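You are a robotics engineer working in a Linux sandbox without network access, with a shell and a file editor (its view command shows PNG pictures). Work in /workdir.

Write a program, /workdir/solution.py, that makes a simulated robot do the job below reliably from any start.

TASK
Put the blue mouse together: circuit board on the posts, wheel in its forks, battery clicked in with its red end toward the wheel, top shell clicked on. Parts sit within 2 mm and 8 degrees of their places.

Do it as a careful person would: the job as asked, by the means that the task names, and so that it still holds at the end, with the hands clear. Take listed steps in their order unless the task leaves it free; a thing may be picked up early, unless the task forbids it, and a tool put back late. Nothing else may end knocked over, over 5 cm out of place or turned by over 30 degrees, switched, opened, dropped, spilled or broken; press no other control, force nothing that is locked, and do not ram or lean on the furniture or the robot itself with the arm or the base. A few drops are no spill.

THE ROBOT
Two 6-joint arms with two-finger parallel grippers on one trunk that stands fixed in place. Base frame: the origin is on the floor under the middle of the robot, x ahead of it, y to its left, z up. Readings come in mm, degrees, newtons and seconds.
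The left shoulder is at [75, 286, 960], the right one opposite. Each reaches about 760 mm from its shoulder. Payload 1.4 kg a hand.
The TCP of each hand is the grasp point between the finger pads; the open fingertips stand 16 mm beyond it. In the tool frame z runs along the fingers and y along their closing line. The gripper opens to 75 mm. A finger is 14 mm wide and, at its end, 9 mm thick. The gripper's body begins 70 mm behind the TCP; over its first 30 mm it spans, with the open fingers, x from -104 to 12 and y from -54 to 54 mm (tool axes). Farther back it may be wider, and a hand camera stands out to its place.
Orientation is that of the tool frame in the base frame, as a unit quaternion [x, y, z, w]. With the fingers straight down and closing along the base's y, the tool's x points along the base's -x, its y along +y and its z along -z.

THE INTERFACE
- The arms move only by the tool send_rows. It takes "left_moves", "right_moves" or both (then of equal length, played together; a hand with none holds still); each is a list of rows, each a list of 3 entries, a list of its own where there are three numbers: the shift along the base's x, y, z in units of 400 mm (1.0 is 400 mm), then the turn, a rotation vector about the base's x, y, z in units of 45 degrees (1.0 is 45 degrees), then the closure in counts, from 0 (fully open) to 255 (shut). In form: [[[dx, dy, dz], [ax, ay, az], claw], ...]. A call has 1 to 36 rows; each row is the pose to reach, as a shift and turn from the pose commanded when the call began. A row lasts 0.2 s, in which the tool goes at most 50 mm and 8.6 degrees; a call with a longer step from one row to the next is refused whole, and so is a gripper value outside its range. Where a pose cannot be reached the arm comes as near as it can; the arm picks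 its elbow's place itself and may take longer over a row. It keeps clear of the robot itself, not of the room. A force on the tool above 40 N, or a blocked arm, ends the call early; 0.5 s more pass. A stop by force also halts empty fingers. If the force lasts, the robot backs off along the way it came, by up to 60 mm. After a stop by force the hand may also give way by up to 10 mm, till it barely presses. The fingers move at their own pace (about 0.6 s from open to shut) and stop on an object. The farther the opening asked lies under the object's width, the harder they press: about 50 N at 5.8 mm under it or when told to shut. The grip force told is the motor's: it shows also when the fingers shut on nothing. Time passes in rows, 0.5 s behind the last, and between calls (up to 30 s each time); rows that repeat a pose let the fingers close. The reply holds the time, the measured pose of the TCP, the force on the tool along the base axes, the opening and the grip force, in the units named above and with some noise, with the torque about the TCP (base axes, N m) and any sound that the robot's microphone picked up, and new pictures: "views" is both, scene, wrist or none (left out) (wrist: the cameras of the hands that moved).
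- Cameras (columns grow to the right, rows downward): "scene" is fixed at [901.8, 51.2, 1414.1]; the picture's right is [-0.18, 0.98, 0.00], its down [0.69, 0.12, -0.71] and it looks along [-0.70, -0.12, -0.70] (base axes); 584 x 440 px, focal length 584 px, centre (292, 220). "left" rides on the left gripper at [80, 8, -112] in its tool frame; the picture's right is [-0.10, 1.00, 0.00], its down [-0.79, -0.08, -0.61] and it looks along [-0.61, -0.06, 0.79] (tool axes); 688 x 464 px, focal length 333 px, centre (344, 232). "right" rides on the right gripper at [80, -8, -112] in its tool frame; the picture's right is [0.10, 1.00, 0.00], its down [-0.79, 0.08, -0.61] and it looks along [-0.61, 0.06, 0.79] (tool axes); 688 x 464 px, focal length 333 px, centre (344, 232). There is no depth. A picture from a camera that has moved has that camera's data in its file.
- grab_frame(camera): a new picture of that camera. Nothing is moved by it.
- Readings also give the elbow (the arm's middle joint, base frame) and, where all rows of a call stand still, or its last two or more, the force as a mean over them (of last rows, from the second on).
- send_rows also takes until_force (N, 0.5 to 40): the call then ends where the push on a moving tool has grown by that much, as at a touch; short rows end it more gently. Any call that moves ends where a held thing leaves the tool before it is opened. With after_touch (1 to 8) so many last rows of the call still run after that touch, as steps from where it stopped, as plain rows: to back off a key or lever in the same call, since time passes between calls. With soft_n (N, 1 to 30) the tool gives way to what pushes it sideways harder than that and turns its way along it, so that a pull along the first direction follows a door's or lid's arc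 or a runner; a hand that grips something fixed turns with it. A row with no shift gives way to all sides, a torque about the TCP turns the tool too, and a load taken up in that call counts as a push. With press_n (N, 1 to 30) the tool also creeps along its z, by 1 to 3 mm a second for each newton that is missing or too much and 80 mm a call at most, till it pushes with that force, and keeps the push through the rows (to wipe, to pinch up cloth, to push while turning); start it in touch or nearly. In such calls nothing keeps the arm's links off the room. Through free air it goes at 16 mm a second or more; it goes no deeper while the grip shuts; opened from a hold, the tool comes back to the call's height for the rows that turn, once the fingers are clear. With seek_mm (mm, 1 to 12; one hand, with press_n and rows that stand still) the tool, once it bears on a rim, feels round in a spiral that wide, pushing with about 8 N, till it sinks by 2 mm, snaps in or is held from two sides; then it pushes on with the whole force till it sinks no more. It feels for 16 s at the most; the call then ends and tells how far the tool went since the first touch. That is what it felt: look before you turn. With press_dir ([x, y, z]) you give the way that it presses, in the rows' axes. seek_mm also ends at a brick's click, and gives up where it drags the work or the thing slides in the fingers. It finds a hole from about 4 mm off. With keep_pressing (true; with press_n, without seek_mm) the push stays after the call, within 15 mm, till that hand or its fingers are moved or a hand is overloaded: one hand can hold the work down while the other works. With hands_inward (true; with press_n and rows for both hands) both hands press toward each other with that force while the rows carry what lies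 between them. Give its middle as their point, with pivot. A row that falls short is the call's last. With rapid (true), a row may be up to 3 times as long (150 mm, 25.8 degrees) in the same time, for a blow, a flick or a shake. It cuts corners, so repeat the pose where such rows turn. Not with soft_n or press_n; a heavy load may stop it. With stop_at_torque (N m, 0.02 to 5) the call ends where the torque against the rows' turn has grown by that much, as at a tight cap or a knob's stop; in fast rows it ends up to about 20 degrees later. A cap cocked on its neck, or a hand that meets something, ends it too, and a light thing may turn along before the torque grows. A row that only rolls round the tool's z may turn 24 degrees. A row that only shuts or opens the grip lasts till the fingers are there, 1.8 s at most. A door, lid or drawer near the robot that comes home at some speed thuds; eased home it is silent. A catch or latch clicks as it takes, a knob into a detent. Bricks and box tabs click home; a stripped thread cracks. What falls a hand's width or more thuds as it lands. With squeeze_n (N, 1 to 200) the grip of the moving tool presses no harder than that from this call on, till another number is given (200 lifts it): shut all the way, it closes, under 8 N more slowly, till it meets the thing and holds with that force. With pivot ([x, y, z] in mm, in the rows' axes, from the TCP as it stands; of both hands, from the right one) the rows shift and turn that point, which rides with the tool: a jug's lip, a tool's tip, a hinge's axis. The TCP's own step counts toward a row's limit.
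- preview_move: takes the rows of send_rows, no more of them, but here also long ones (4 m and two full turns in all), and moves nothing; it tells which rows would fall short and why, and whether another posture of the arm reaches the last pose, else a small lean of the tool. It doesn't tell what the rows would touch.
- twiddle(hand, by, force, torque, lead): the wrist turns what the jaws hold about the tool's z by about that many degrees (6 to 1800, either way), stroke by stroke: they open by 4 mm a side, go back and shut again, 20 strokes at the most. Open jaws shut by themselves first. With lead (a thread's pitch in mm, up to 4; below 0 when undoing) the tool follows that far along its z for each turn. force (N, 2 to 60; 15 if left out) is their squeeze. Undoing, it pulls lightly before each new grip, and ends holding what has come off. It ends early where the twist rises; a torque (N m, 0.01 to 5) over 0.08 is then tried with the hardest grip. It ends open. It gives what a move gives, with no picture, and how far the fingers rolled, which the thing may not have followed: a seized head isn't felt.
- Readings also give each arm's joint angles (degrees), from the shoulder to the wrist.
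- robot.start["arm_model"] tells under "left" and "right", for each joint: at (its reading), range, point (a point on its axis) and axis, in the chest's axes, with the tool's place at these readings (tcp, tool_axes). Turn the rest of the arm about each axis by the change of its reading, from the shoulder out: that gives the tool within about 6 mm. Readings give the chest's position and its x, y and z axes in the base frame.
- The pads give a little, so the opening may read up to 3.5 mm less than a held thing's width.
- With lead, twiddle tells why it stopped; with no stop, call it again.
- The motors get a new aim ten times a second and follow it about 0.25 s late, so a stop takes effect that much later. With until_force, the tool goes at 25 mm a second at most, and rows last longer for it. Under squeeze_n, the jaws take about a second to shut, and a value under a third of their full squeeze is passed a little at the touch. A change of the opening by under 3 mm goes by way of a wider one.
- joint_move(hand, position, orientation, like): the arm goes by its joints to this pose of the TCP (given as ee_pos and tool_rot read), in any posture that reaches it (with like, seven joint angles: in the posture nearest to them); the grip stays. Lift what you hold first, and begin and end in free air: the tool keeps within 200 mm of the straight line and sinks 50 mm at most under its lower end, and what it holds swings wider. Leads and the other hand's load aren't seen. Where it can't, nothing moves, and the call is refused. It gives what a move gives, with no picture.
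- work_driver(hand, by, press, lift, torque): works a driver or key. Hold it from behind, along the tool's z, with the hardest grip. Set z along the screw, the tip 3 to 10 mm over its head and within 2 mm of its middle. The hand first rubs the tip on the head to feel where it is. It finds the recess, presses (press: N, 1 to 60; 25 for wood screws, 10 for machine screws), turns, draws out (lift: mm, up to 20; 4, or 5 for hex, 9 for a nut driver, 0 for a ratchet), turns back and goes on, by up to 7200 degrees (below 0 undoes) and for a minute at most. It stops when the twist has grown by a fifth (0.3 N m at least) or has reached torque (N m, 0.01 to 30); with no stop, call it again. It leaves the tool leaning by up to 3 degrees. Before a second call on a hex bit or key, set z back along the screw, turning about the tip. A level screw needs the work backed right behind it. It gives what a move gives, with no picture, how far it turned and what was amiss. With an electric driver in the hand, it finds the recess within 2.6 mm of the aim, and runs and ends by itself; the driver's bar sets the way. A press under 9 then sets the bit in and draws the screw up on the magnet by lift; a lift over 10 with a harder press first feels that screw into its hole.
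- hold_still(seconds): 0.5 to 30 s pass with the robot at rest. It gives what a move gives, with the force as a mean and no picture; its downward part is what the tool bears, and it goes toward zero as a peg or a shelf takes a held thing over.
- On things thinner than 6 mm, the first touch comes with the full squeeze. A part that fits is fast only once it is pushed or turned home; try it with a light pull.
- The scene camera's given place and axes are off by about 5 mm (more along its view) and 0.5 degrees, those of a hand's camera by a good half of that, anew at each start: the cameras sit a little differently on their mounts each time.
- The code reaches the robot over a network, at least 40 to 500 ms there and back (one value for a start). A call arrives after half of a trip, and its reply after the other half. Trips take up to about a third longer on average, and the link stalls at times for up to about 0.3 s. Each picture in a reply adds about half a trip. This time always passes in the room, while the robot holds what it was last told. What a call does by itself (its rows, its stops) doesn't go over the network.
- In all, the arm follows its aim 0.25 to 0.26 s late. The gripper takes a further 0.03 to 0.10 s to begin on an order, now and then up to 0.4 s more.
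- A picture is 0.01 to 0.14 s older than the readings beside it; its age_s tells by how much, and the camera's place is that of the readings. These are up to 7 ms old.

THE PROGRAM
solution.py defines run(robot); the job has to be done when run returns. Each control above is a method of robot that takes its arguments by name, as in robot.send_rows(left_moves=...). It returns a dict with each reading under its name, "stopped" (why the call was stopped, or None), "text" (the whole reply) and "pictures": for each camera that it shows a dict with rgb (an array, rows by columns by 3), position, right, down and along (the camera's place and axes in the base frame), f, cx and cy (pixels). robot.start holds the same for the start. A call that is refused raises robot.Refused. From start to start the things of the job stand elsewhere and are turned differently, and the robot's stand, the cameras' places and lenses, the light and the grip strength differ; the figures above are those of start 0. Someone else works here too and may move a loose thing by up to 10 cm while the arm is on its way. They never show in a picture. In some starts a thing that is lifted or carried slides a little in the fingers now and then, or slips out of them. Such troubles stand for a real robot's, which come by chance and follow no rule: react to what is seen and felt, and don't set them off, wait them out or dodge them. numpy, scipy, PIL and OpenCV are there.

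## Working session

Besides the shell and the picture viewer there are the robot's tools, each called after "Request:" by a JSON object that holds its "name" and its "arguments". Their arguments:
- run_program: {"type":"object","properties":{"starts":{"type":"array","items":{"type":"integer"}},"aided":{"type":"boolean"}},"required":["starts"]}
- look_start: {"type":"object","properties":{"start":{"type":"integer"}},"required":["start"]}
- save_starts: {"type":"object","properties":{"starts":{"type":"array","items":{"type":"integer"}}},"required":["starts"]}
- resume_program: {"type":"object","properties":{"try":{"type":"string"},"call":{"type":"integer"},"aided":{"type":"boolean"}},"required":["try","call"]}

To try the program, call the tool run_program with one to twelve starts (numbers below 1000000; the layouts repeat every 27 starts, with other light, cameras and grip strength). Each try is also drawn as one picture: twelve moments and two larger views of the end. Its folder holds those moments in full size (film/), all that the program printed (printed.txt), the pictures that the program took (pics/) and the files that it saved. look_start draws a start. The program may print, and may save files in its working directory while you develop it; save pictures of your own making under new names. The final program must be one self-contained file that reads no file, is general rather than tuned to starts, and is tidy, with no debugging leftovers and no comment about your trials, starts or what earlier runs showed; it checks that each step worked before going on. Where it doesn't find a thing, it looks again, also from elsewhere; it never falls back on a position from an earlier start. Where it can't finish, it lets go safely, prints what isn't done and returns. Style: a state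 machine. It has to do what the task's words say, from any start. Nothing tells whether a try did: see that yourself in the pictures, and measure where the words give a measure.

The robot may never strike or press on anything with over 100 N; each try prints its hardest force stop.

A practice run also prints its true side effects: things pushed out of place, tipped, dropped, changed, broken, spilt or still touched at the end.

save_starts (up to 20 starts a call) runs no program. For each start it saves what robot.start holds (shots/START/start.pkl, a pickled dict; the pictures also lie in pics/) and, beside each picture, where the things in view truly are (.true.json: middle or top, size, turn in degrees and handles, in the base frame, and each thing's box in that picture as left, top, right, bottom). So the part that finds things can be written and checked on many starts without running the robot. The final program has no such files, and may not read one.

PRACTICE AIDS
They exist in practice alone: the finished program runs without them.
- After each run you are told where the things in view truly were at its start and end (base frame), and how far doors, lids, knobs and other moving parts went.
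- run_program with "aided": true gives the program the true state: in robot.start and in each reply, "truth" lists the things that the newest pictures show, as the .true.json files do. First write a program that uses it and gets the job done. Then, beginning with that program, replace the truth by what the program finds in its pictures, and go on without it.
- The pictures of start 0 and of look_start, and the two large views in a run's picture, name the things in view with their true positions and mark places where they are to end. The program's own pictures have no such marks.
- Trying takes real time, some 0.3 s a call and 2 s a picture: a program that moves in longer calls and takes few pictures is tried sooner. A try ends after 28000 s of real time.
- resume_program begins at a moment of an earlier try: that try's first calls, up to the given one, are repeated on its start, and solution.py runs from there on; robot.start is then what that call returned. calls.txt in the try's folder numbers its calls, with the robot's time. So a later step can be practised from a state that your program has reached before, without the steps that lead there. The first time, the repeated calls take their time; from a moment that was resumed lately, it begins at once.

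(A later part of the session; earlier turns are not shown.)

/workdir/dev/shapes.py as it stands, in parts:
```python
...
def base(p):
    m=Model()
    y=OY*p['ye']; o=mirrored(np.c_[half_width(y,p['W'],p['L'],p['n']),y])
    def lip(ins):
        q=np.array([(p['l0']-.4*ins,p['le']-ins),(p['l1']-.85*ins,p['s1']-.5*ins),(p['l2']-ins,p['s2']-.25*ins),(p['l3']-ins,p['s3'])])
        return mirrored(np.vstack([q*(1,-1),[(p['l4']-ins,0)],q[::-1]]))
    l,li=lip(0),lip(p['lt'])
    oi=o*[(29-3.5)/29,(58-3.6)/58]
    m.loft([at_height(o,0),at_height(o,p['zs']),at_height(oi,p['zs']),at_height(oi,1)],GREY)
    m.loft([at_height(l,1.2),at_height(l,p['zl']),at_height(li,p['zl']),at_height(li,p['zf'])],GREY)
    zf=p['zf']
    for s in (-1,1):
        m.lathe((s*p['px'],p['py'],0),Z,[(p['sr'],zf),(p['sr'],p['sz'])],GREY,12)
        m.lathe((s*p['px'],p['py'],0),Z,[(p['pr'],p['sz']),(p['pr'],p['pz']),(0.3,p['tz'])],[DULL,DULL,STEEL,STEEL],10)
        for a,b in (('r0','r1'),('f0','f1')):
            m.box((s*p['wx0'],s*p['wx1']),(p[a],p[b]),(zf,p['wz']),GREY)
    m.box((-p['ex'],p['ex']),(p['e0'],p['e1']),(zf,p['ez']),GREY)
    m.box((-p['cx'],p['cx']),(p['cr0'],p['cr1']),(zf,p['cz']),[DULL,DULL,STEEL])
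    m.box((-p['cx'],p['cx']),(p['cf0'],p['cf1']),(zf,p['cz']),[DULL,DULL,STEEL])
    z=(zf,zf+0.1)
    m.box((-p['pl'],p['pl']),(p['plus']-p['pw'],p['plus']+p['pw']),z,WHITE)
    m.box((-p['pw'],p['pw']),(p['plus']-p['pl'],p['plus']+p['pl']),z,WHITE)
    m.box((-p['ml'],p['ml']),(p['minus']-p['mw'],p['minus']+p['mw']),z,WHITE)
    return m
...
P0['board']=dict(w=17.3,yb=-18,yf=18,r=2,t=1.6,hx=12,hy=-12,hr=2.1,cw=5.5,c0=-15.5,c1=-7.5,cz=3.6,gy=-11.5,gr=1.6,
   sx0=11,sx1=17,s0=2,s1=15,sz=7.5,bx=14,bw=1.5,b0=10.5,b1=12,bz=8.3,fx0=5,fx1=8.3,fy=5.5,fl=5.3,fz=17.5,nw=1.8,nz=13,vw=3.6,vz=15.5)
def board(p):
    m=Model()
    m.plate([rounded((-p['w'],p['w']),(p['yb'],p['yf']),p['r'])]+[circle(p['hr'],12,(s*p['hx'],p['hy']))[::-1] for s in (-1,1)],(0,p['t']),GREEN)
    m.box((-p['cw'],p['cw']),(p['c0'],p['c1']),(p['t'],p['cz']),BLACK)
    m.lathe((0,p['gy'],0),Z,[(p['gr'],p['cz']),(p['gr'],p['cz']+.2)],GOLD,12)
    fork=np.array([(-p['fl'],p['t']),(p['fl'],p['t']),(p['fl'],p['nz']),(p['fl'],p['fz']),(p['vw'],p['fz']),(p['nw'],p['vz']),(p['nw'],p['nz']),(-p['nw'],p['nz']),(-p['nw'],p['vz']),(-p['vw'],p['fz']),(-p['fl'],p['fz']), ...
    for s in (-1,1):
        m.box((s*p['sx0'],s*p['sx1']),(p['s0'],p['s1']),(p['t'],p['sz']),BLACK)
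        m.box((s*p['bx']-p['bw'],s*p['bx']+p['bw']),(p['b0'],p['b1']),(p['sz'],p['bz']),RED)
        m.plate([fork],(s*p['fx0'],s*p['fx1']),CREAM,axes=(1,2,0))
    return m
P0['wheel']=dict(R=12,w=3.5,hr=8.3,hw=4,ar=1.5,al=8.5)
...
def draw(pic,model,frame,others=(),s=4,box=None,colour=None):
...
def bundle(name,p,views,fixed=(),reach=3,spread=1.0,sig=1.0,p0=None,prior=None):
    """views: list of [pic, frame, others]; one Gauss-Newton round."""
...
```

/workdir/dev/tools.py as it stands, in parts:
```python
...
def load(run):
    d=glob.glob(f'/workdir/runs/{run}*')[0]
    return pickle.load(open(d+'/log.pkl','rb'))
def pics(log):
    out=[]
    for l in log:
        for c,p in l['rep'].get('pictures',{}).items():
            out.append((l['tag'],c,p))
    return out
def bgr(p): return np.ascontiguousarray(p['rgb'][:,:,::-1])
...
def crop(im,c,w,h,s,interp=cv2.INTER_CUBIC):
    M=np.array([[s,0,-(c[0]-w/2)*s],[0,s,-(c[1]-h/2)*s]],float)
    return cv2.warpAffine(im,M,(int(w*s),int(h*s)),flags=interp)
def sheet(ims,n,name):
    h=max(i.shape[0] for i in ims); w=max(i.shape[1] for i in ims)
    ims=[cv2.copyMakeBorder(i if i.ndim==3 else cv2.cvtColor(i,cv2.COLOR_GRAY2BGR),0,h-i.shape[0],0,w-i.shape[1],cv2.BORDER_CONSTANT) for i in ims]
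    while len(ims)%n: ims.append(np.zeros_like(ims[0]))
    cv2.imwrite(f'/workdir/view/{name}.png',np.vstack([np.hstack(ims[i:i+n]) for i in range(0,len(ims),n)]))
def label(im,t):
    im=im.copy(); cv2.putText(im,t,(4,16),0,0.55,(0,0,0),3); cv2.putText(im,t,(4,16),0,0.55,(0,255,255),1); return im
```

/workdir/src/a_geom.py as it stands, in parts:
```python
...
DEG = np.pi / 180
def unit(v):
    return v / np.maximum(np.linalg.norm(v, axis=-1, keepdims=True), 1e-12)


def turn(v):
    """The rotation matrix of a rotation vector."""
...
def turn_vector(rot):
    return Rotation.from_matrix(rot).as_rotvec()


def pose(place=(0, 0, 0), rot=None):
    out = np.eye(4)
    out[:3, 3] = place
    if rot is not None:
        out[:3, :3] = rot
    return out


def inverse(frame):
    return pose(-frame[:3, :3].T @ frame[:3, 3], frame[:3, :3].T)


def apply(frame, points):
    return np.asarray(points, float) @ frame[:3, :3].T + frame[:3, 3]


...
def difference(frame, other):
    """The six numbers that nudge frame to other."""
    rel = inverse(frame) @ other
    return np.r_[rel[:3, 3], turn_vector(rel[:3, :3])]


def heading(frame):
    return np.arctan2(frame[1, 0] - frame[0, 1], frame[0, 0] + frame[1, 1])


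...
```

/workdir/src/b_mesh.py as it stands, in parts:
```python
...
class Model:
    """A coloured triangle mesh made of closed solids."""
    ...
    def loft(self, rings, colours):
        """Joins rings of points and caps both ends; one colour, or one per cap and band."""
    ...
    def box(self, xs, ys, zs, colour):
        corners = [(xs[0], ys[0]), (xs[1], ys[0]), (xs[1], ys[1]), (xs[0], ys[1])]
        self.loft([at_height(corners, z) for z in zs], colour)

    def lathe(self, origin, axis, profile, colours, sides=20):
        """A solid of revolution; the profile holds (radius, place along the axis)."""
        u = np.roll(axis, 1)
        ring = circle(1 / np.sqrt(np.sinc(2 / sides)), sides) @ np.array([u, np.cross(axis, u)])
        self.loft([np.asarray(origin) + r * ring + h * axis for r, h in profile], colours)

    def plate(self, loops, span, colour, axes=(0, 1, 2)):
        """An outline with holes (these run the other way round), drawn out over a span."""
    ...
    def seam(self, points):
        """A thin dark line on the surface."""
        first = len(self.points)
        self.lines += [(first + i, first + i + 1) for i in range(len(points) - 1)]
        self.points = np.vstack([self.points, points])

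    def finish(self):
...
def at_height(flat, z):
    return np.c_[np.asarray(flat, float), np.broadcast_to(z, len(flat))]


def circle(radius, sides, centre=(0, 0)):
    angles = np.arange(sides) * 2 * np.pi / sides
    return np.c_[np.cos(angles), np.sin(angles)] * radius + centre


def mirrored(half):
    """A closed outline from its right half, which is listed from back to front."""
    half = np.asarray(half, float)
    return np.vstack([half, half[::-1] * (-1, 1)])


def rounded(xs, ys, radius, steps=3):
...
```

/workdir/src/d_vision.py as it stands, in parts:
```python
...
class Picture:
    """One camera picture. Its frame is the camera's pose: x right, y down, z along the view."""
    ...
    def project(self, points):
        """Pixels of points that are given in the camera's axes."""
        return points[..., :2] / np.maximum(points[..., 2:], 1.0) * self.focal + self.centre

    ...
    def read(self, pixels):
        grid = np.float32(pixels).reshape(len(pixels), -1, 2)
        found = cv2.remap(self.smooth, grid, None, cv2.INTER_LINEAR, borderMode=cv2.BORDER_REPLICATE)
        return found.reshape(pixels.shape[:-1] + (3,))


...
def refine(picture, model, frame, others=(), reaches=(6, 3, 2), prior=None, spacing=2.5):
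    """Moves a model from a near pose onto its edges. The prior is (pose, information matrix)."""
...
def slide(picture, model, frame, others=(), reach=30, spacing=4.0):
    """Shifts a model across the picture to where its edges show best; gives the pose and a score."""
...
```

View /workdir/view/w.png

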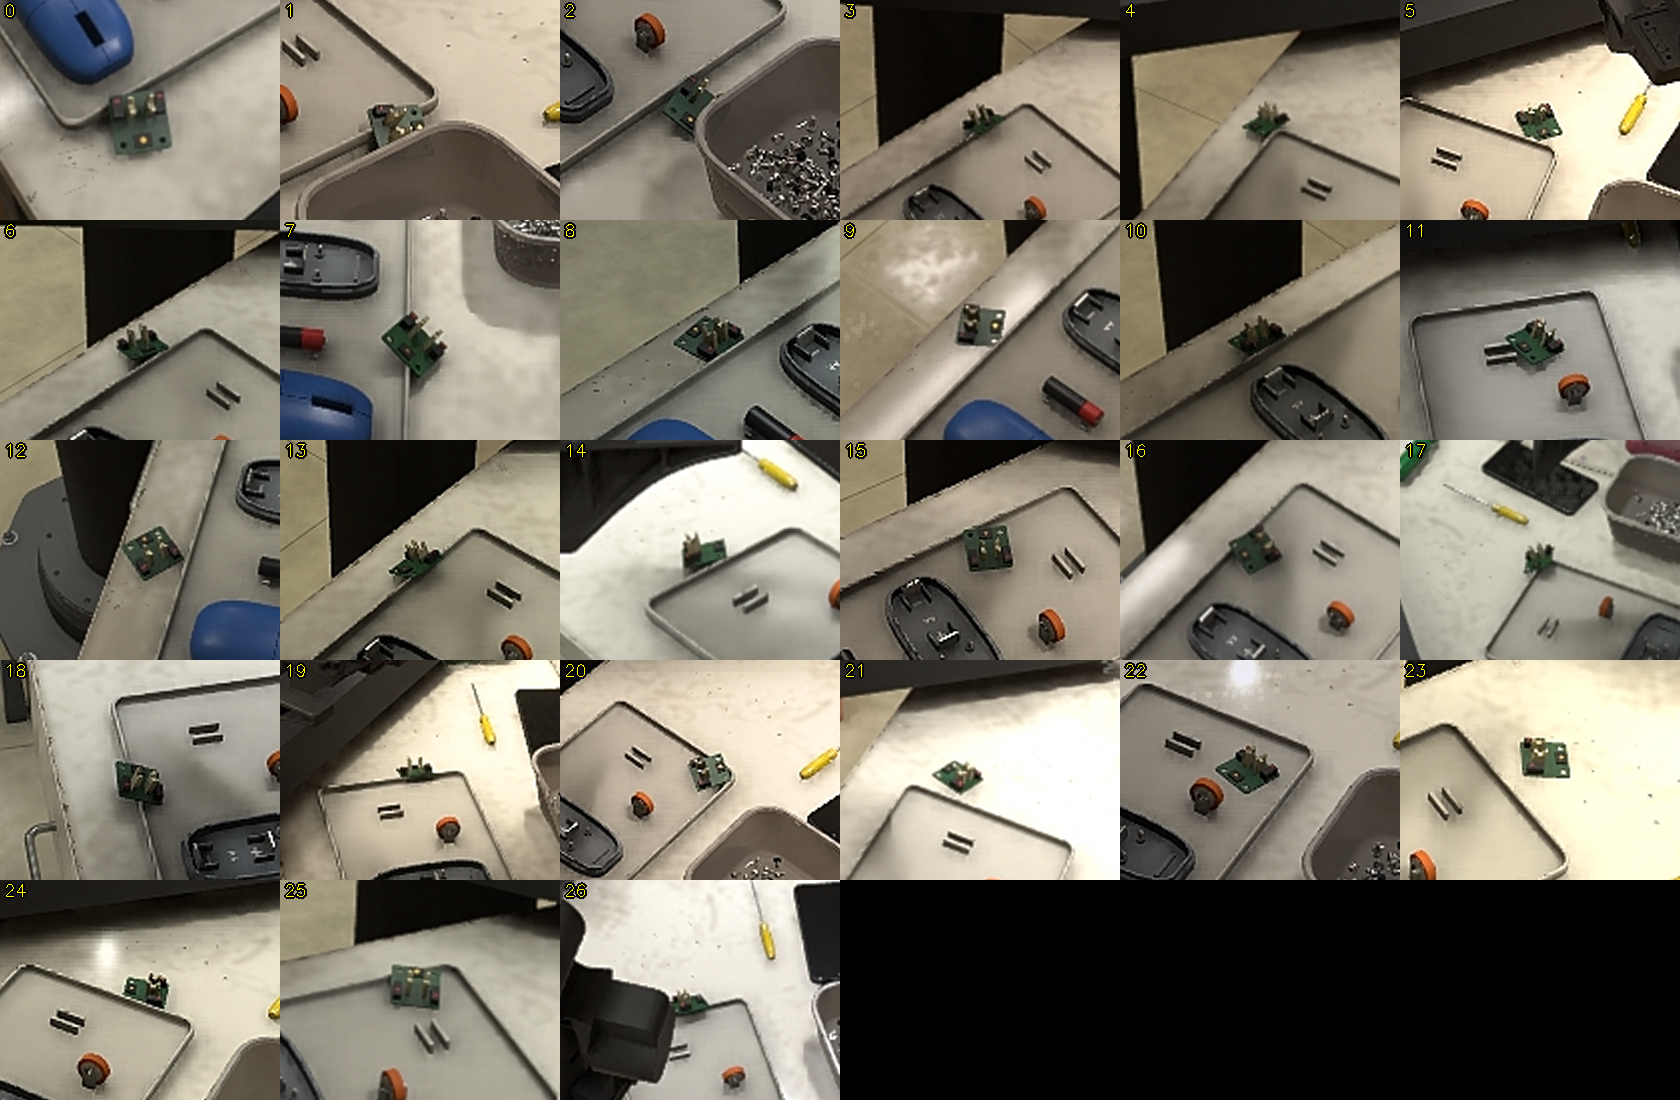

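```bash
cd /workdir/dev; cat > t1.py <<'E'
from tools import *
from shapes import *
p=pickle.load(open('board.pkl','rb'))[0]; print({k:round(float(v),2) for k,v in p.items()})
m=board(p).finish()
views=[];tags=[];ims=[]
for run,T in (('006',pose([274,204,760],turn(-29*DEG*Z))),('007',pose([235,188,760],turn(88*DEG*Z)))):
    for t,c,pp in pics(load(run)):
        if t.startswith('board'):
            pic=Picture(pp); f,sc=slide(pic,m,inverse(pic.frame)@T,reach=60)
            r=refine(pic,m,f,reaches=(8,5,3,3,2),prior=(f,np.diag([1/15**2]*3+[1/.04**2]*3))); print(run,t,round(sc,2),round(r.score,2),r.count,np.round(difference(T,pic.frame@r.frame)*[1,1,1,57,57,57],1))
            views.append((run,t,r.frame,r.score))
            c=pic.project(apply(r.frame,[0,0,8]))
            ims.append(label((255*(crop(bgr(pp),c,105,100,4)/255.)**.7).astype(np.uint8),t))
sheet(ims,4,'w')
pickle.dump(views,open('bviews.pkl','wb'))
E
python t1.py
```

```text
{'w': 17.43, 'yb': -18.0, 'yf': 18.0, 'r': 2.14, 't': 1.6, 'hx': 12.02, 'hy': -13.09, 'hr': 2.12, 'cw': 5.48, 'c0': -15.95, 'c1': -8.08, 'cz': 4.14, 'gy': -12.02, 'gr': 1.51, 'sx0': 10.3, 'sx1': 16.16, 's0': 2.61, 's1': 15.41, 'sz': 8.01, 'bx': 13.17, 'bw': 1.48, 'b0': 11.34, 'b1': 12.7, 'bz': 9.03, 'fx0': 4.13, 'fx1': 7.57, 'fy': 6.02, 'fl': 5.01, 'fz': 18.29, 'nw': 1.67, 'nz': 14.01, 'vw': 3.76, 'vz': 15.08}
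006 board_-110_20 0.34 0.68 212 [-16.9  -1.5  -0.6  -1.8   1.6   5.9]
006 board_-110_-25 0.36 0.65 451 [-9.7 -1.4  1.  -2.4  1.9  5.6]
006 board_-70_-10 0.31 0.74 90 [-13.8  -4.9   3.1  -2.5   3.3   5.1]
006 board_-25_20 0.23 0.7 442 [-12.2  -6.8   5.   -0.7   0.6   6.6]
006 board_-25_-25 0.18 0.52 391 [-9.9 -6.4 -3.7 -3.7  0.4  4.9]
006 board_20_-10 0.26 0.61 339 [-7.4 -6.6 -1.4 -3.  -0.4  5.7]
006 board_60_20 0.41 0.7 355 [-3.4 -4.   5.3 -2.2  1.1  5.9]
007 board_-110_20 0.54 0.59 326 [-4.1  6.  -2.  -0.5  2.1  2.4]
007 board_-110_-25 0.35 0.53 327 [-2.5  1.   0.1  0.5  0.6  2.2]
007 board_-70_-10 0.48 0.61 410 [-4.8  2.  -0.1 -0.   1.5  2.5]
007 board_-25_20 0.6 0.61 353 [-2.1  3.7 -1.8 -0.2  0.4  2.8]
007 board_20_-10 0.44 0.59 414 [-4.3 -0.5  0.6 -0.4  1.5  2.5]
007 board_60_20 0.53 0.56 346 [ 0.5 -0.4 -0.3  0.5 -0.   2.5]
007 board_60_-25 0.36 0.63 347 [-3.6  2.8 -1.4 -0.6  1.8  2.5]
```

View /workdir/view/w.png

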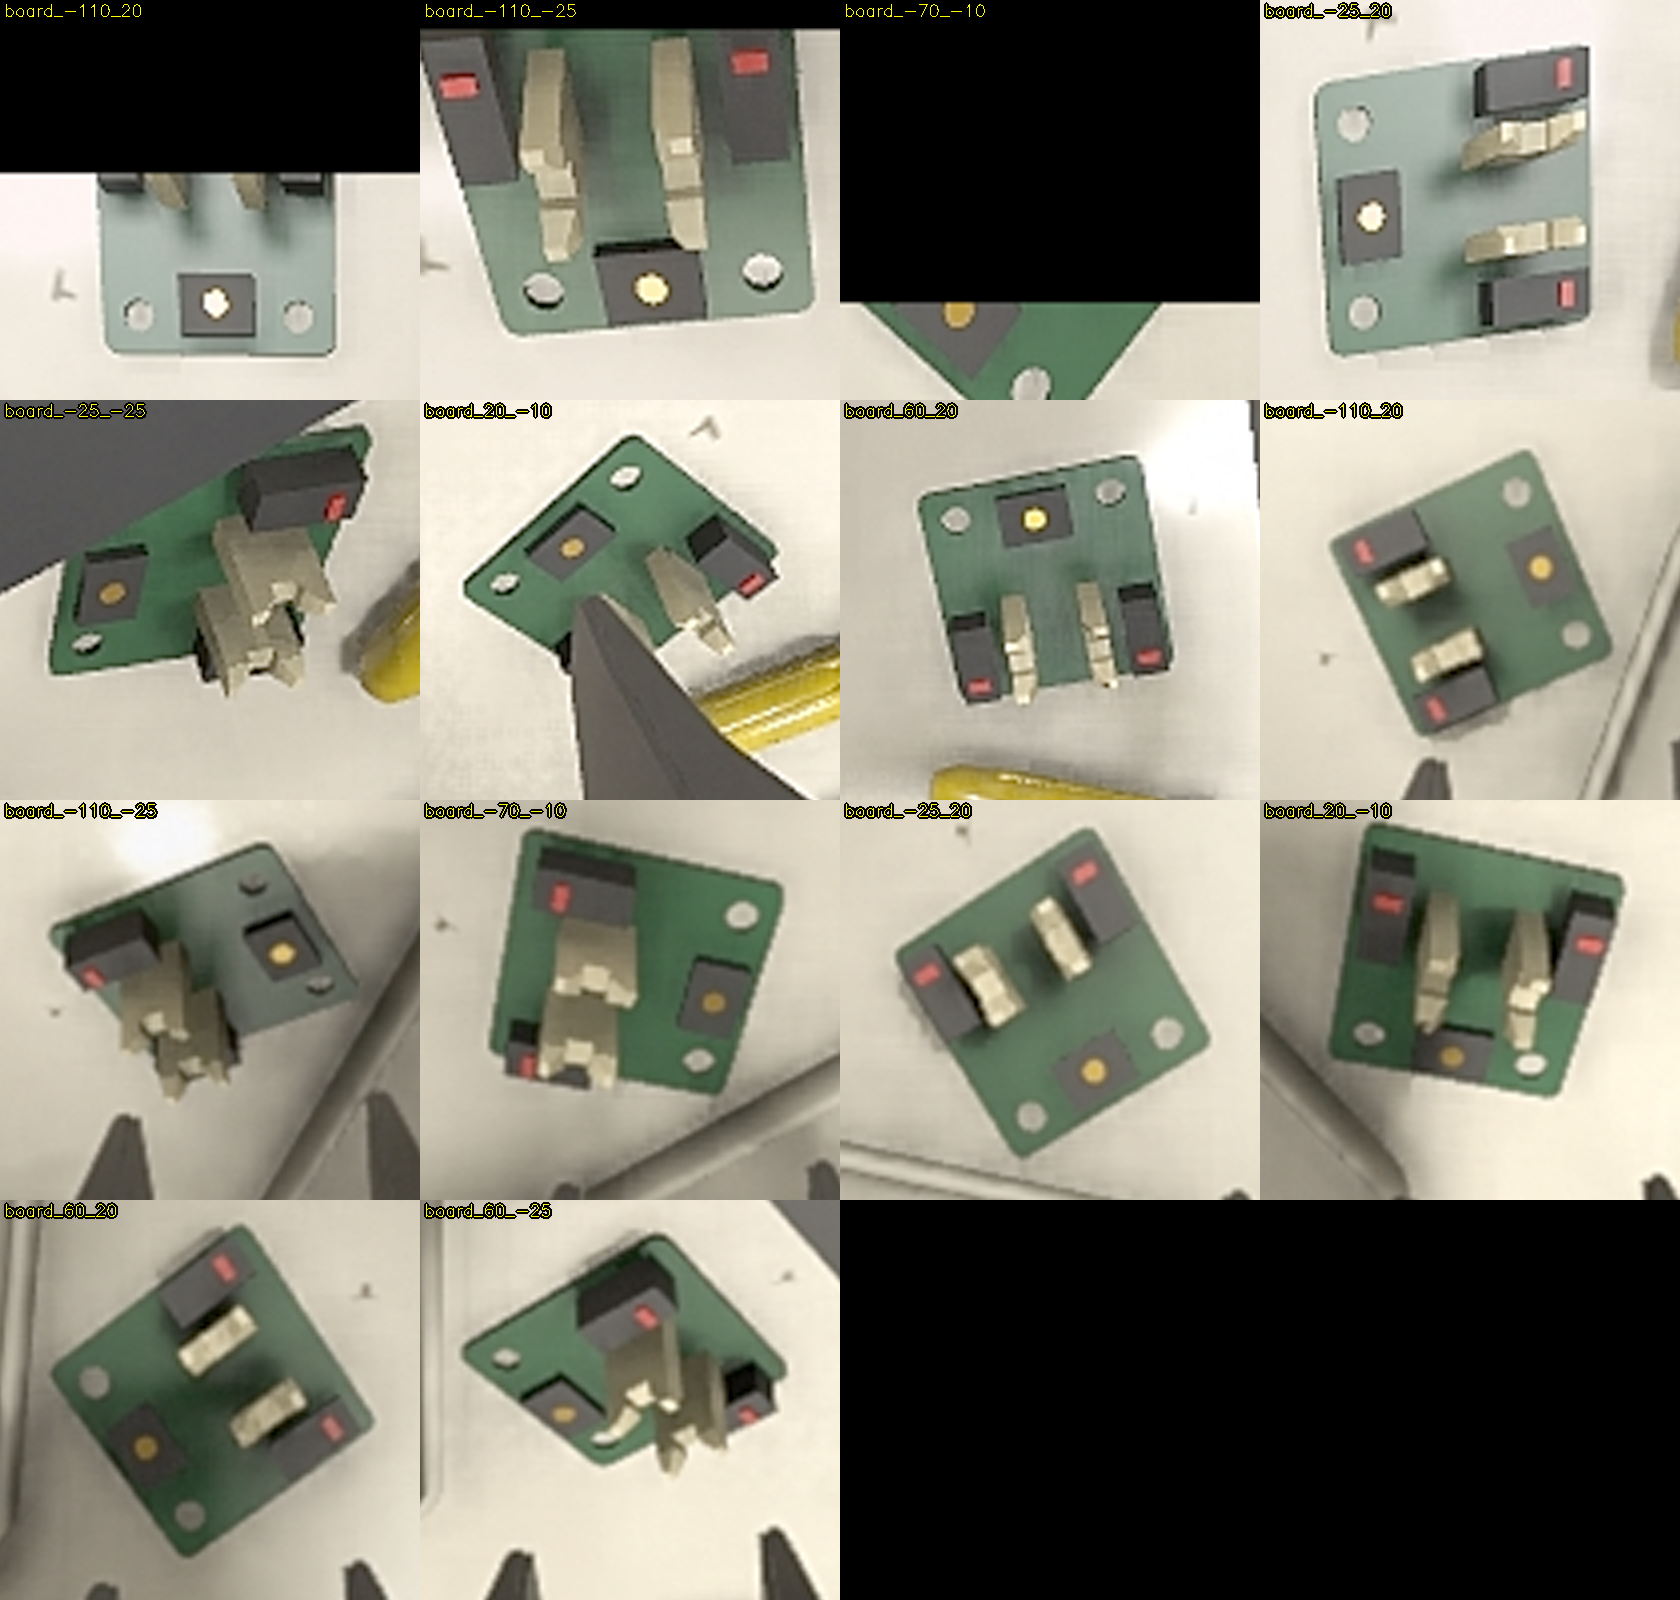

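```bash
cd /workdir/dev; python - <<'E'
import re
s=open('shapes.py').read()
a=s.index("    fork=np.array"); b=s.index("    for s in (-1,1):\n        m.box((s*p['sx0']")
s=s[:a]+s[b:]
s=s.replace("        m.plate([fork],(s*p['fx0'],s*p['fx1']),CREAM,axes=(1,2,0))\n","""        m.box((s*p['fx0'],s*p['fx1']),(p['fy']-p['fl'],p['fy']+p['fl']),(p['t'],p['nz']),CREAM)
        for k in (-1,1):
            ring=lambda x0,y0,z: at_height([(s*x0,p['fy']+k*y0),(s*p['fx1'],p['fy']+k*y0),(s*p['fx1'],p['fy']+k*p['fl']),(s*x0,p['fy']+k*p['fl'])],z)
            m.loft([ring(p['fx0'],p['nw'],p['nz']-1),ring(p['fx0'],p['nw'],p['vz']),ring(p['fxt'],p['vw'],p['fz'])],CREAM)
""")
s=s.replace("vw=3.6,vz=15.5)","vw=3.6,vz=15.5,fxt=5.6)")
open('shapes.py','w').write(s)
E
cat > t2.py <<'E'
from tools import *
from shapes import *
p,v5=pickle.load(open('board.pkl','rb')); p=dict(p); p.update(fx0=4.6,fxt=5.6,vz=16,vw=4.2)
P={(run,t):Picture(pp) for run in ('005','006','007') for t,c,pp in pics(load(run)) if t.startswith('board')}
views=[[P[r,t],f] for r,t,f,s in pickle.load(open('bviews.pkl','rb')) if t not in('board_-70_-10','board_20_-10','board_-25_-25') or r=='007']
m=board(p).finish()
for t,_,f in v5:
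    r=refine(P['005',t],m,f,reaches=(6,3,2),prior=(f,np.diag([1/15**2]*3+[1/.04**2]*3)))
    if r.score>.4: views.append([P['005',t],r.frame])
p0=dict(p); print(len(views))
for it in range(8):
    p,sc=bundle('board',p,views,fixed=('yb','yf','t'),reach=3,spread=1.5 if it<4 else 1,sig=1.5,p0=p0)
print(sc,{k:round(float(v),2) for k,v in p.items()})
pickle.dump((p,[]),open('board2.pkl','wb'))
m=board(p).finish()
sheet([draw(v[0],m,v[1],s=6,box=(560,540)) for v in [views[i] for i in (1,2,5,6,8,10)]],3,'board')
E
python t2.py
```

```text
16
0.5879530290536756 {'w': 17.5, 'yb': -18.0, 'yf': 18.0, 'r': 2.1, 't': 1.6, 'hx': 12.05, 'hy': -13.06, 'hr': 2.18, 'cw': 5.52, 'c0': -16.02, 'c1': -8.06, 'cz': 4.07, 'gy': -12.04, 'gr': 1.52, 'sx0': 10.32, 'sx1': 16.25, 's0': 2.63, 's1': 15.45, 'sz': 7.95, 'bx': 13.27, 'bw': 1.54, 'b0': 11.27, 'b1': 12.84, 'bz': 8.93, 'fx0': 4.16, 'fx1': 7.6, 'fy': 6.06, 'fl': 5.07, 'fz': 18.41, 'nw': 1.83, 'nz': 13.92, 'vw': 3.77, 'vz': 15.79, 'fxt': 5.54}
```

View /workdir/view/board.png

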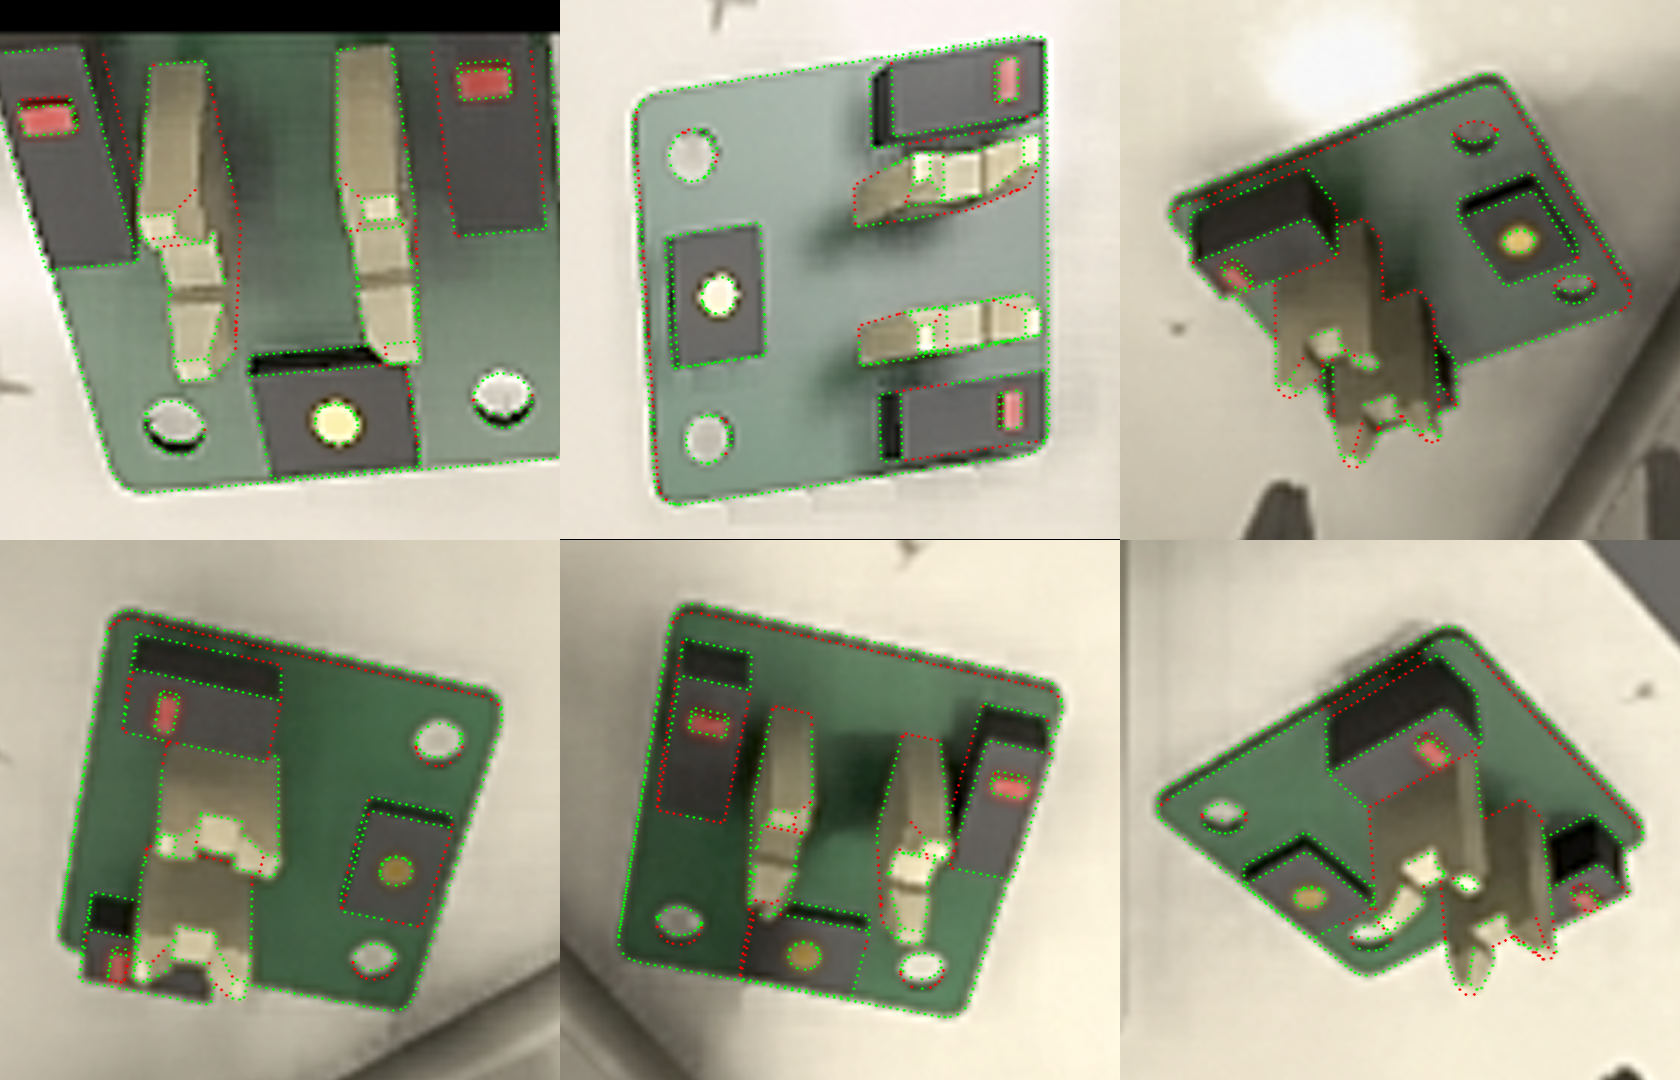

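```bash
cd /workdir/dev; python - <<'E'
import pickle
for n in ('base','wheel','battery','top'):
    p=pickle.load(open(n+'.pkl','rb'))[0]; print(n,{k:round(float(v),2) for k,v in p.items()})
E
grep -h "text" -r ../runs/00[67]*/printed.txt | head -3; python - <<'E'
import sys; sys.path.insert(0,'/workdir/dev')
from tools import *
for run in ('004','005','006','007'):
    for l in load(run):
        if l['rep'].get('stopped'): print(run,l['rep']['stopped'],'\n',l['rep']['text'][:900])
p=pics(load('007'))[5][2]; print({k:v for k,v in p.items() if k!='rgb'})
E
```

```text
base {'ye': 58.0, 'W': 29.08, 'L': 59.49, 'n': 3.2, 'zs': 7.09, 'zl': 10.92, 'le': 55.22, 'l0': 12.38, 'l1': 17.0, 'l2': 21.54, 'l3': 25.26, 'l4': 26.4, 's1': 52.06, 's2': 45.23, 's3': 30.27, 'lt': 1.5, 'zf': 2.0, 'px': 11.98, 'py': 15.0, 'sr': 3.35, 'sz': 5.18, 'pr': 1.55, 'pz': 9.79, 'tz': 12.52, 'ex': 11.91, 'e0': 40.46, 'e1': 43.37, 'ez': 5.09, 'wx0': 8.38, 'wx1': 9.67, 'wz': 9.61, 'r0': -49.79, 'r1': -35.14, 'f0': -9.17, 'f1': 5.44, 'cx': 7.3, 'cz': 15.09, 'cr0': -50.29, 'cr1': -48.83, 'cf0': 3.37, 'cf1': 5.87, 'plus': -4.93, 'pl': 4.16, 'pw': 0.89, 'minus': -39.95, 'ml': 3.69, 'mw': 0.82}
wheel {'R': 12.0, 'w': 3.54, 'hr': 8.5, 'hw': 4.47, 'ar': 1.36, 'al': 8.89}
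battery {'R': 6.93, 'y0': -25.0, 'y1': 10.15, 'y2': 24.0, 'nr': 2.6, 'y3': 25.44, 'er': 5.71}
top {'ye': 58.0, 'W': 29.0, 'L': 59.7, 'n': 3.1, 'z0': 7.66, 'a': 2.62, 'b': 2.61, 'h0': 14.92, 'h1': 18.51, 'h2': 21.41, 'h3': 24.55, 'h4': 26.2, 'h5': 27.87, 'h6': 27.84, 'h7': 26.85, 'h8': 25.06, 'h9': 22.77, 'h10': 20.58, 'h11': 18.45, 'h12': 16.73, 'h13': 14.6, 'h14': 12.6, 'sy': 2.09, 'sw': 4.37, 's0': 21.18, 's1': 46.93}
007 stopped in row 15 (left hand): the arm was blocked (forearm on the other arm); the commanded pose is now the measured one 
 time_s: 27.9
left_ee_pos: [293.7, -19.0, 877.5]
left_tool_rot: [0.515, 0.756, -0.132, 0.382]
left_contact_force: [0.7, -2.7, 2.1]
left_ft_torque: [0.23, 0.14, -0.1]
left_opening: 24.6
left_grasp_force: 0.0
left_joint angles: [56.1, 5.5, 0.0, 135.3, -8.5, 92.0, -13.4]
left_elbow: [81.4, 262.1, 1221.3]
right_ee_pos: [316.4, 41.8, 903.4]
right_tool_rot: [-0.362, 0.932, 0.02, -0.013]
right_contact_force: [-0.7, 1.1, -2.2]
right_ft_torque: [-0.06, -0.09, 0.05]
right_opening: 74.9
right_grasp_force: 0.1
right_joint angles: [51.2, 48.8, 0.0, 52.8, 78.4, 87.3, 8.7]
right_elbow: [196.3, -129.0, 1133.5]
left joints allow a turn about the tool's z of: [0.0, -30.0]
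the left forearm leant on something, up to 67 N
chest position: [-0.1, 0.2, 959.8]
chest axes: [[1.0, 0.0, 0.0], [0.0, 1.0, 0.0], [0.0, 0.0, 1.0]]
hardest press of base, trunk or arm so far: 65 N
stops so far: 1
stopped in row 15 (left ha
007 stopped in row 4 (left hand): the force on the tool passed its limit at 48 N (the readings are from after the stop) (forearm on the other arm); the commanded pose is now the measured one 
 time_s: 29.5
left_ee_pos: [285.5, -23.0, 875.2]
left_tool_rot: [0.501, 0.764, -0.158, 0.374]
left_contact_force: [0.9, -1.1, 1.4]
left_ft_torque: [0.18, 0.18, -0.15]
left_opening: 24.6
left_grasp_force: 0.1
left_joint angles: [56.2, 5.5, 0.0, 136.0, -9.4, 90.1, -10.3]
left_elbow: [81.4, 262.1, 1221.3]
left hand out of reach, approached as far as the arm can: row 4 (row 4: the arm would meet the other arm; short by 1.0 mm and 3.0 degrees)
right_ee_pos: [313.4, 44.7, 901.1]
right_tool_rot: [-0.37, 0.929, 0.022, -0.014]
right_contact_force: [-0.6, 1.3, -0.9]
right_ft_torque: [-0.11, -0.09, 0.04]
right_opening: 74.9
right_grasp_force: 0.2
right_joint angles: [51.7, 49.1, 0.0, 52.8, 78.2, 87.0, 8.2]
right_elbow: [196.7, -125.7, 1132.0]
left joints allow a turn about the tool's z of: [0.0, -30.0]
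the left forearm leant on something, up to 33 N
chest position: [-0.1, 0.2, 959.8]
chest axes: [[1
{'position': array([ 270.9,  -20.6, 1023.1]), 'right': array([-0.6783,  0.7346,  0.017 ]), 'down': array([0.5633, 0.5051, 0.6539]), 'along': array([ 0.4718,  0.4531, -0.7564]), 'f': 333.0, 'cx': 344.0, 'cy': 232.0, 'age_s': 0.02}
```

```bash
cd /workdir; cat > src/c_parts.py <<'E'
GREY, WHITE, STEEL, DULL = (100, 106, 110), (215, 215, 205), (175, 172, 160), (120, 120, 116)
GREEN, BLACK, CREAM, RED = (50, 100, 65), (48, 48, 48), (190, 180, 135), (195, 45, 45)
GOLD, ORANGE, BLUE, PALE, DARK = (200, 150, 50), (215, 100, 30), (45, 90, 170), (165, 165, 160), (25, 30, 45)

# Each part's x points to the mouse's right, its y to the mouse's front (the wheel's end), its z up.
STATIONS = 58 * np.array([-1, -.965, -.91, -.83, -.72, -.55, -.3, 0, .3, .55, .72, .83, .91, .965, 1])


def half_width(y):
    return 29.05 * (1 - np.abs(y / 59.55) ** 3.17) ** (1 / 3.17)


def bottom_shell():
    model = Model()
    outline = mirrored(np.c_[half_width(STATIONS), STATIONS])
    inside = outline * (0.88, 0.94)
    model.loft([at_height(outline, 0), at_height(outline, 7.1), at_height(inside, 7.1), at_height(inside, 1)], GREY)
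    outer, inner = (mirrored(np.vstack([np.multiply(quarter, (1, -1)), quarter[-2::-1]])) for quarter in (
        [(12.4, 55.2), (17.0, 52.1), (21.5, 45.2), (25.3, 30.3), (26.4, 0)],
        [(11.8, 53.7), (15.7, 51.3), (20.0, 44.9), (23.8, 30.3), (24.9, 0)]))
    model.loft([at_height(outer, 1.2), at_height(outer, 11), at_height(inner, 11), at_height(inner, 2)], GREY)
    for side in (-1, 1):
        model.lathe((side * 12, 15, 0), Z, [(3.35, 2), (3.35, 5.1)], GREY, 12)
        model.lathe((side * 12, 15, 0), Z, [(1.55, 5.1), (1.55, 9.8), (0.3, 12.5)], [DULL, DULL, STEEL, STEEL], 10)
        for span in ((-49.8, -35.1), (-9.2, 5.4)):
            model.box((side * 8.4, side * 9.65), span, (2, 9.6), GREY)
    model.box((-12, 12), (40.5, 43.4), (2, 5.1), GREY)
    for span in ((-50.3, -48.8), (3.4, 5.9)):
        model.box((-7.3, 7.3), span, (2, 15.1), [DULL, DULL, STEEL])
    for xs, ys in (((-4.15, 4.15), (-5.85, -4.05)), ((-0.9, 0.9), (-9.1, -0.8)), ((-3.7, 3.7), (-40.8, -39.1))):
        model.box(xs, ys, (2, 2.1), WHITE)
    return model.finish()


def circuit_board():
    model = Model()
    holes = [circle(2.18, 12, (side * 12, -13))[::-1] for side in (-1, 1)]
    model.plate([rounded((-17.5, 17.5), (-18, 18), 2.1), *holes], (0, 1.6), GREEN)
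    model.box((-5.5, 5.5), (-16, -8), (1.6, 4.05), BLACK)
    model.lathe((0, -12, 0), Z, [(1.5, 4.05), (1.5, 4.25)], GOLD, 12)
    for side in (-1, 1):
        model.box((side * 10.3, side * 16.25), (2.6, 15.4), (1.6, 8), BLACK)
        model.box((side * 11.75, side * 14.8), (11.25, 12.8), (8, 8.95), RED)
        model.box((side * 4.2, side * 7.6), (1, 11.05), (1.6, 13.9), CREAM)
        for end in (-1, 1):
            model.loft([at_height(np.multiply([(x, y), (7.6, y), (7.6, 5.05), (x, 5.05)], (side, end)) + (0, 6), z)
                        for x, y, z in ((4.2, 1.8, 12.9), (4.2, 1.8, 15.8), (5.55, 3.8, 18.4))], CREAM)
    return model.finish()


def scroll_wheel():
    model = Model()
    model.lathe((0, 0, 0), X, [(12, -3.5), (12, 3.5)], ORANGE, 28)
    for side in (-1, 1):
        model.lathe((0, 0, 0), X, [(8.5, side * 3.5), (8.5, side * 4.1)], PALE)
        model.lathe((0, 0, 0), X, [(1.4, side * 4.1), (1.4, side * 8.7)], STEEL, 10)
    return model.finish()


def battery_cell():
    model = Model()
    model.lathe((0, 0, 0), Y, [(5.7, -25.1), (6.95, -25), (6.95, 10.15), (6.95, 24), (2.6, 24), (2.6, 25.4)],
                [STEEL, BLACK, BLACK, RED, RED, STEEL, STEEL], 24)
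    return model.finish()


def top_shell():
    crest = [14.9, 18.5, 21.4, 24.55, 26.2, 27.9, 27.85, 26.85, 25.05, 22.8, 20.6, 18.45, 16.7, 14.6, 12.6]
    across = np.cos(np.linspace(0, np.pi, 21))
    across = np.r_[1, np.sign(across) * np.abs(across) ** 0.8, -1]

    def surface(x, y):
        x, y = np.broadcast_arrays(x, y)
        dome = (1 - np.minimum(1, np.abs(x / half_width(y))) ** 2.6) ** (1 / 2.6)
        return np.c_[x, y, 7.7 + (np.interp(y, STATIONS, crest) - 7.7) * dome]

    def section(y):
        points = surface(across * half_width(y), y)
        points[[0, -1], 2] = 0
        return points

    model = Model()
    model.loft([section(y) for y in STATIONS], BLUE)
    model.seam(section(2.1)[1:-1])
    for span in ((2.1, 21.2), (46.9, 57)):
        model.seam(surface(0, np.linspace(*span, 4)))
    model.loft([surface([-4.4, 4.4, 4.4, -4.4], y) + np.outer([-0.3, -0.3, 0.25, 0.25], Z)
                for y in np.linspace(21.2, 46.9, 5)], DARK)
    return model.finish()


# Cuts through a finger: tool z, front and back x, thickness at front and back, gap to the pad's plane.
FINGER = np.array([(16, 3.4, -7.2, 2.7, 2, 0), (13, 3.2, -10.2, 3.5, 3, 0), (8, 3.4, -15.1, 4.2, 4, 0),
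                   (0, 3.4, -22.5, 5.7, 5, 0.2), (-10, 3.2, -31.5, 7.5, 6, 0.8), (-25, 3.7, -45, 13, 8, 1.7),
                   (-45, 3.3, -60.5, 22, 10, 2.4), (-68, 10, -90, 23, 12, 3.5)])


def gripper(opening):
    model = Model()
    for side in (-1, 1):
        model.loft([np.array([(x, side * (opening / 2 + y), z)
                              for x, y in ((front, gap), (front, thick), (back, thin), (back, gap))])
                    for z, front, back, thick, thin, gap in FINGER], BLACK)
    model.box((-100, 10), (-54, 54), (-100, -70), BLACK)
    return model.finish()


E
cat > src/e_arm.py <<'E'
# ---------------------------------------------------------------- the arms

JOINTS = [0, 1, 3, 4, 5, 6]
FRICTION = np.array([0.17, 0.35, 0.4, 0.4, 0.17, 0.25]) * DEG
LEVER = np.array([1, 1, 1, 150, 150, 150])


class Arm:
    """An arm's kinematics and its moves, all in terms of its own readings."""

    def __init__(self, robot, side):
        self.robot, self.side = robot, side
        start = robot.start
        model = start["arm_model"][side]
        chest = pose(start["chest position"], np.array(start["chest axes"]).T)
        self.zero = np.array(model["at"])[JOINTS] * DEG
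        self.limits = np.array(model["range"])[JOINTS].T * DEG
        self.pivots = apply(chest, model["point"])[JOINTS]
        self.axes = unit(np.array(model["axis"])[JOINTS] @ chest[:3, :3].T)
        self.rest = chest @ pose(model["tcp"], Rotation.from_matrix(np.array(model["tool_axes"]).T).as_matrix())
        self.claw = 0
        self.read(start)
        self.aim = self.forward(self.joints)[0]
        self.mount = inverse(self.aim) @ Picture(start["pictures"][side]).frame

    def forward(self, joints):
        """The tool's pose, how each joint nudges it, and the joints' places and axes."""
        rot, shift = np.eye(3), np.zeros(3)
        pivots, axes = np.empty((6, 3)), np.empty((6, 3))
        for i in range(6):
            pivots[i], axes[i] = rot @ self.pivots[i] + shift, rot @ self.axes[i]
            rot = rot @ turn(self.axes[i] * (joints[i] - self.zero[i]))
            shift = pivots[i] - rot @ self.pivots[i]
        tool = pose(shift, rot) @ self.rest
        slopes = np.c_[np.cross(axes, tool[:3, 3] - pivots) @ tool[:3, :3], axes @ tool[:3, :3]].T
        return tool, slopes, pivots, axes

    def solve(self, goal, joints):
        """The joint angles for a tool pose, from a guess; None if it is out of reach."""
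        for _ in range(25):
            tool, slopes = self.forward(joints)[:2]
            miss, slopes = difference(tool, goal) * LEVER, slopes * LEVER[:, None]
            if np.linalg.norm(miss) < 0.01:
                return joints
            step = np.linalg.solve(slopes.T @ slopes + 4 * np.eye(6), slopes.T @ miss)
            joints = np.clip(joints + step * min(1, 0.5 / np.abs(step).max()), *(self.limits + [[-0.2], [0.2]]))
            joints[2] = max(joints[2], 15 * DEG)
        return None

    def posture(self, goal):
        """Joint angles with the elbow up for a tool pose, from scratch."""
        toward = goal[:3, 3] - self.pivots[0]
        joints = np.array([np.arctan2(toward[1], toward[0]) * self.axes[0, 2], 0.7, 1.3, 1.0, np.pi / 2, 0])
        tool, slopes = self.forward(joints)[:2]
        joints[5] = heading(inverse(tool) @ goal) * np.sign(slopes[5, 5])
        return self.solve(goal, joints) if abs(joints[5]) < self.limits[1, 5] + 0.4 else None

    def loads(self, joints):
        """The weight's torque on the shoulder, the elbow and the two wrist joints, roughly scaled."""
        tool, _, pivots, axes = self.forward(joints)
        masses = np.array([apply(tool, (-44, 0, -110)), 0.8 * pivots[3], 0.8 * pivots[2]])
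        weights = np.array([1, 0.8, 0.8])
        return np.array([np.cross(masses[:n].sum(0) - weights[:n].sum() * pivots[i], -Z) @ axes[i]
                         for i, n in ((1, 3), (2, 2), (3, 1), (4, 1))]) / 300

    def read(self, reply):
        side = self.side
        rounded_joints = np.array(reply[side + "_joint angles"])[JOINTS] * DEG
        self.joints = rounded_joints
        self.place_tool(pose(reply[side + "_ee_pos"], Rotation.from_quat(reply[side + "_tool_rot"]).as_matrix()))
        self.opening = float(reply[side + "_opening"])
        self.force = np.array(reply[side + "_contact_force"], float)

    def place_tool(self, tool):
        joints = self.solve(tool, self.joints)
        self.joints = self.joints if joints is None else joints

    def send(self, poses, **options):
        """Commands tool poses, one for each row."""
        rows = [[((p[:3, 3] - self.aim[:3, 3]) / 400).tolist(),
                 (turn_vector(p[:3, :3] @ self.aim[:3, :3].T) / (45 * DEG)).tolist(), self.claw] for p in poses]
        reply = self.robot.send_rows(**{self.side + "_moves": rows}, views="none", **options)
        self.read(reply)
        cut_short = reply["stopped"] or "out of reach" in reply["text"]
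        self.aim = self.forward(self.joints)[0] if cut_short else poses[-1]
        return reply

    def follow(self, waypoints, pace=35.0, rest=3, **options):
        """Moves through waypoints in joint space, at most pace mm a row, and rests there."""
        poses, joints = [], self.commanded()
        for goal in waypoints:
            spans = [np.abs(self.forward(at)[1] @ (goal - joints)) for at in (joints, (joints + goal) / 2, goal)]
            count = max(max(np.linalg.norm(s[:3]) / pace, np.linalg.norm(s[3:]) / (7.5 * DEG)) for s in spans)
            poses += [self.forward(at)[0] for at in np.linspace(joints, goal, int(count) + 2)[1:]]
            joints = goal
        poses += poses[-1:] * rest
        replies = []
        while poses and not (replies and replies[-1]["stopped"]):
            count = next((i for i, p in enumerate(poses[:36])
                          if np.linalg.norm(difference(self.aim, p)[3:]) > 150 * DEG), 36)
            replies.append(self.send(poses[:count], **options))
            poses = poses[count:]
        return replies[-1]

    def commanded(self):
        joints = self.solve(self.aim, self.joints)
        return self.joints if joints is None else joints

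    def overshoot(self, goal, start):
        """The command that makes the joints come to rest at the goal against their friction."""
        return goal + FRICTION * np.clip((goal - start) / (0.12 * DEG), -1, 1)


E
cat > dev/ex5.py <<'E'
import pickle
def run(robot):
    np.set_printoptions(precision=2,suppress=True,linewidth=170)
    rng=np.random.default_rng(1); log=[]
    DOWN=np.diag([-1.,1,-1])
    L,R=Arm(robot,'left'),Arm(robot,'right')
    L.follow([L.posture(pose([260,300,980],DOWN))])
    a=R
    for P,yaw in (([400,0,850],45),([470,-110,850],45)):
        T=pose(P,turn(yaw*DEG*Z)@DOWN); a.follow([a.posture(T)])
        for mode in ('band','plain','band1'):
            for k in range(12):
                G=pose(T[:3,3]+rng.normal(0,1.5,3),T[:3,:3]); g=a.solve(G,a.joints); errs=[]
                for it in range(5):
                    q0=a.joints.copy(); c0=a.commanded()
                    if mode=='plain': c=c0+(g-q0)
                    elif mode=='band1' or it==0: c=a.overshoot(g,q0)
                    else:
                        e=g-q0; c=a.overshoot(g,q0); s=np.sign(e)
                        c=np.where((c0+0.7*e-c)*s>0,c0+0.7*e,c)
                    a.follow([c],rest=2)
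                    log.append((mode,k,it,g,q0,c0,c,a.joints.copy()))
                    errs.append(np.linalg.norm(a.forward(a.joints)[0][:3,3]-G[:3,3]))
                print(mode,np.array(errs))
    pickle.dump(log,open('log.pkl','wb'))
E
cat src/[a-e]_*.py dev/ex5.py > solution.py
```

```text
(no output)
```

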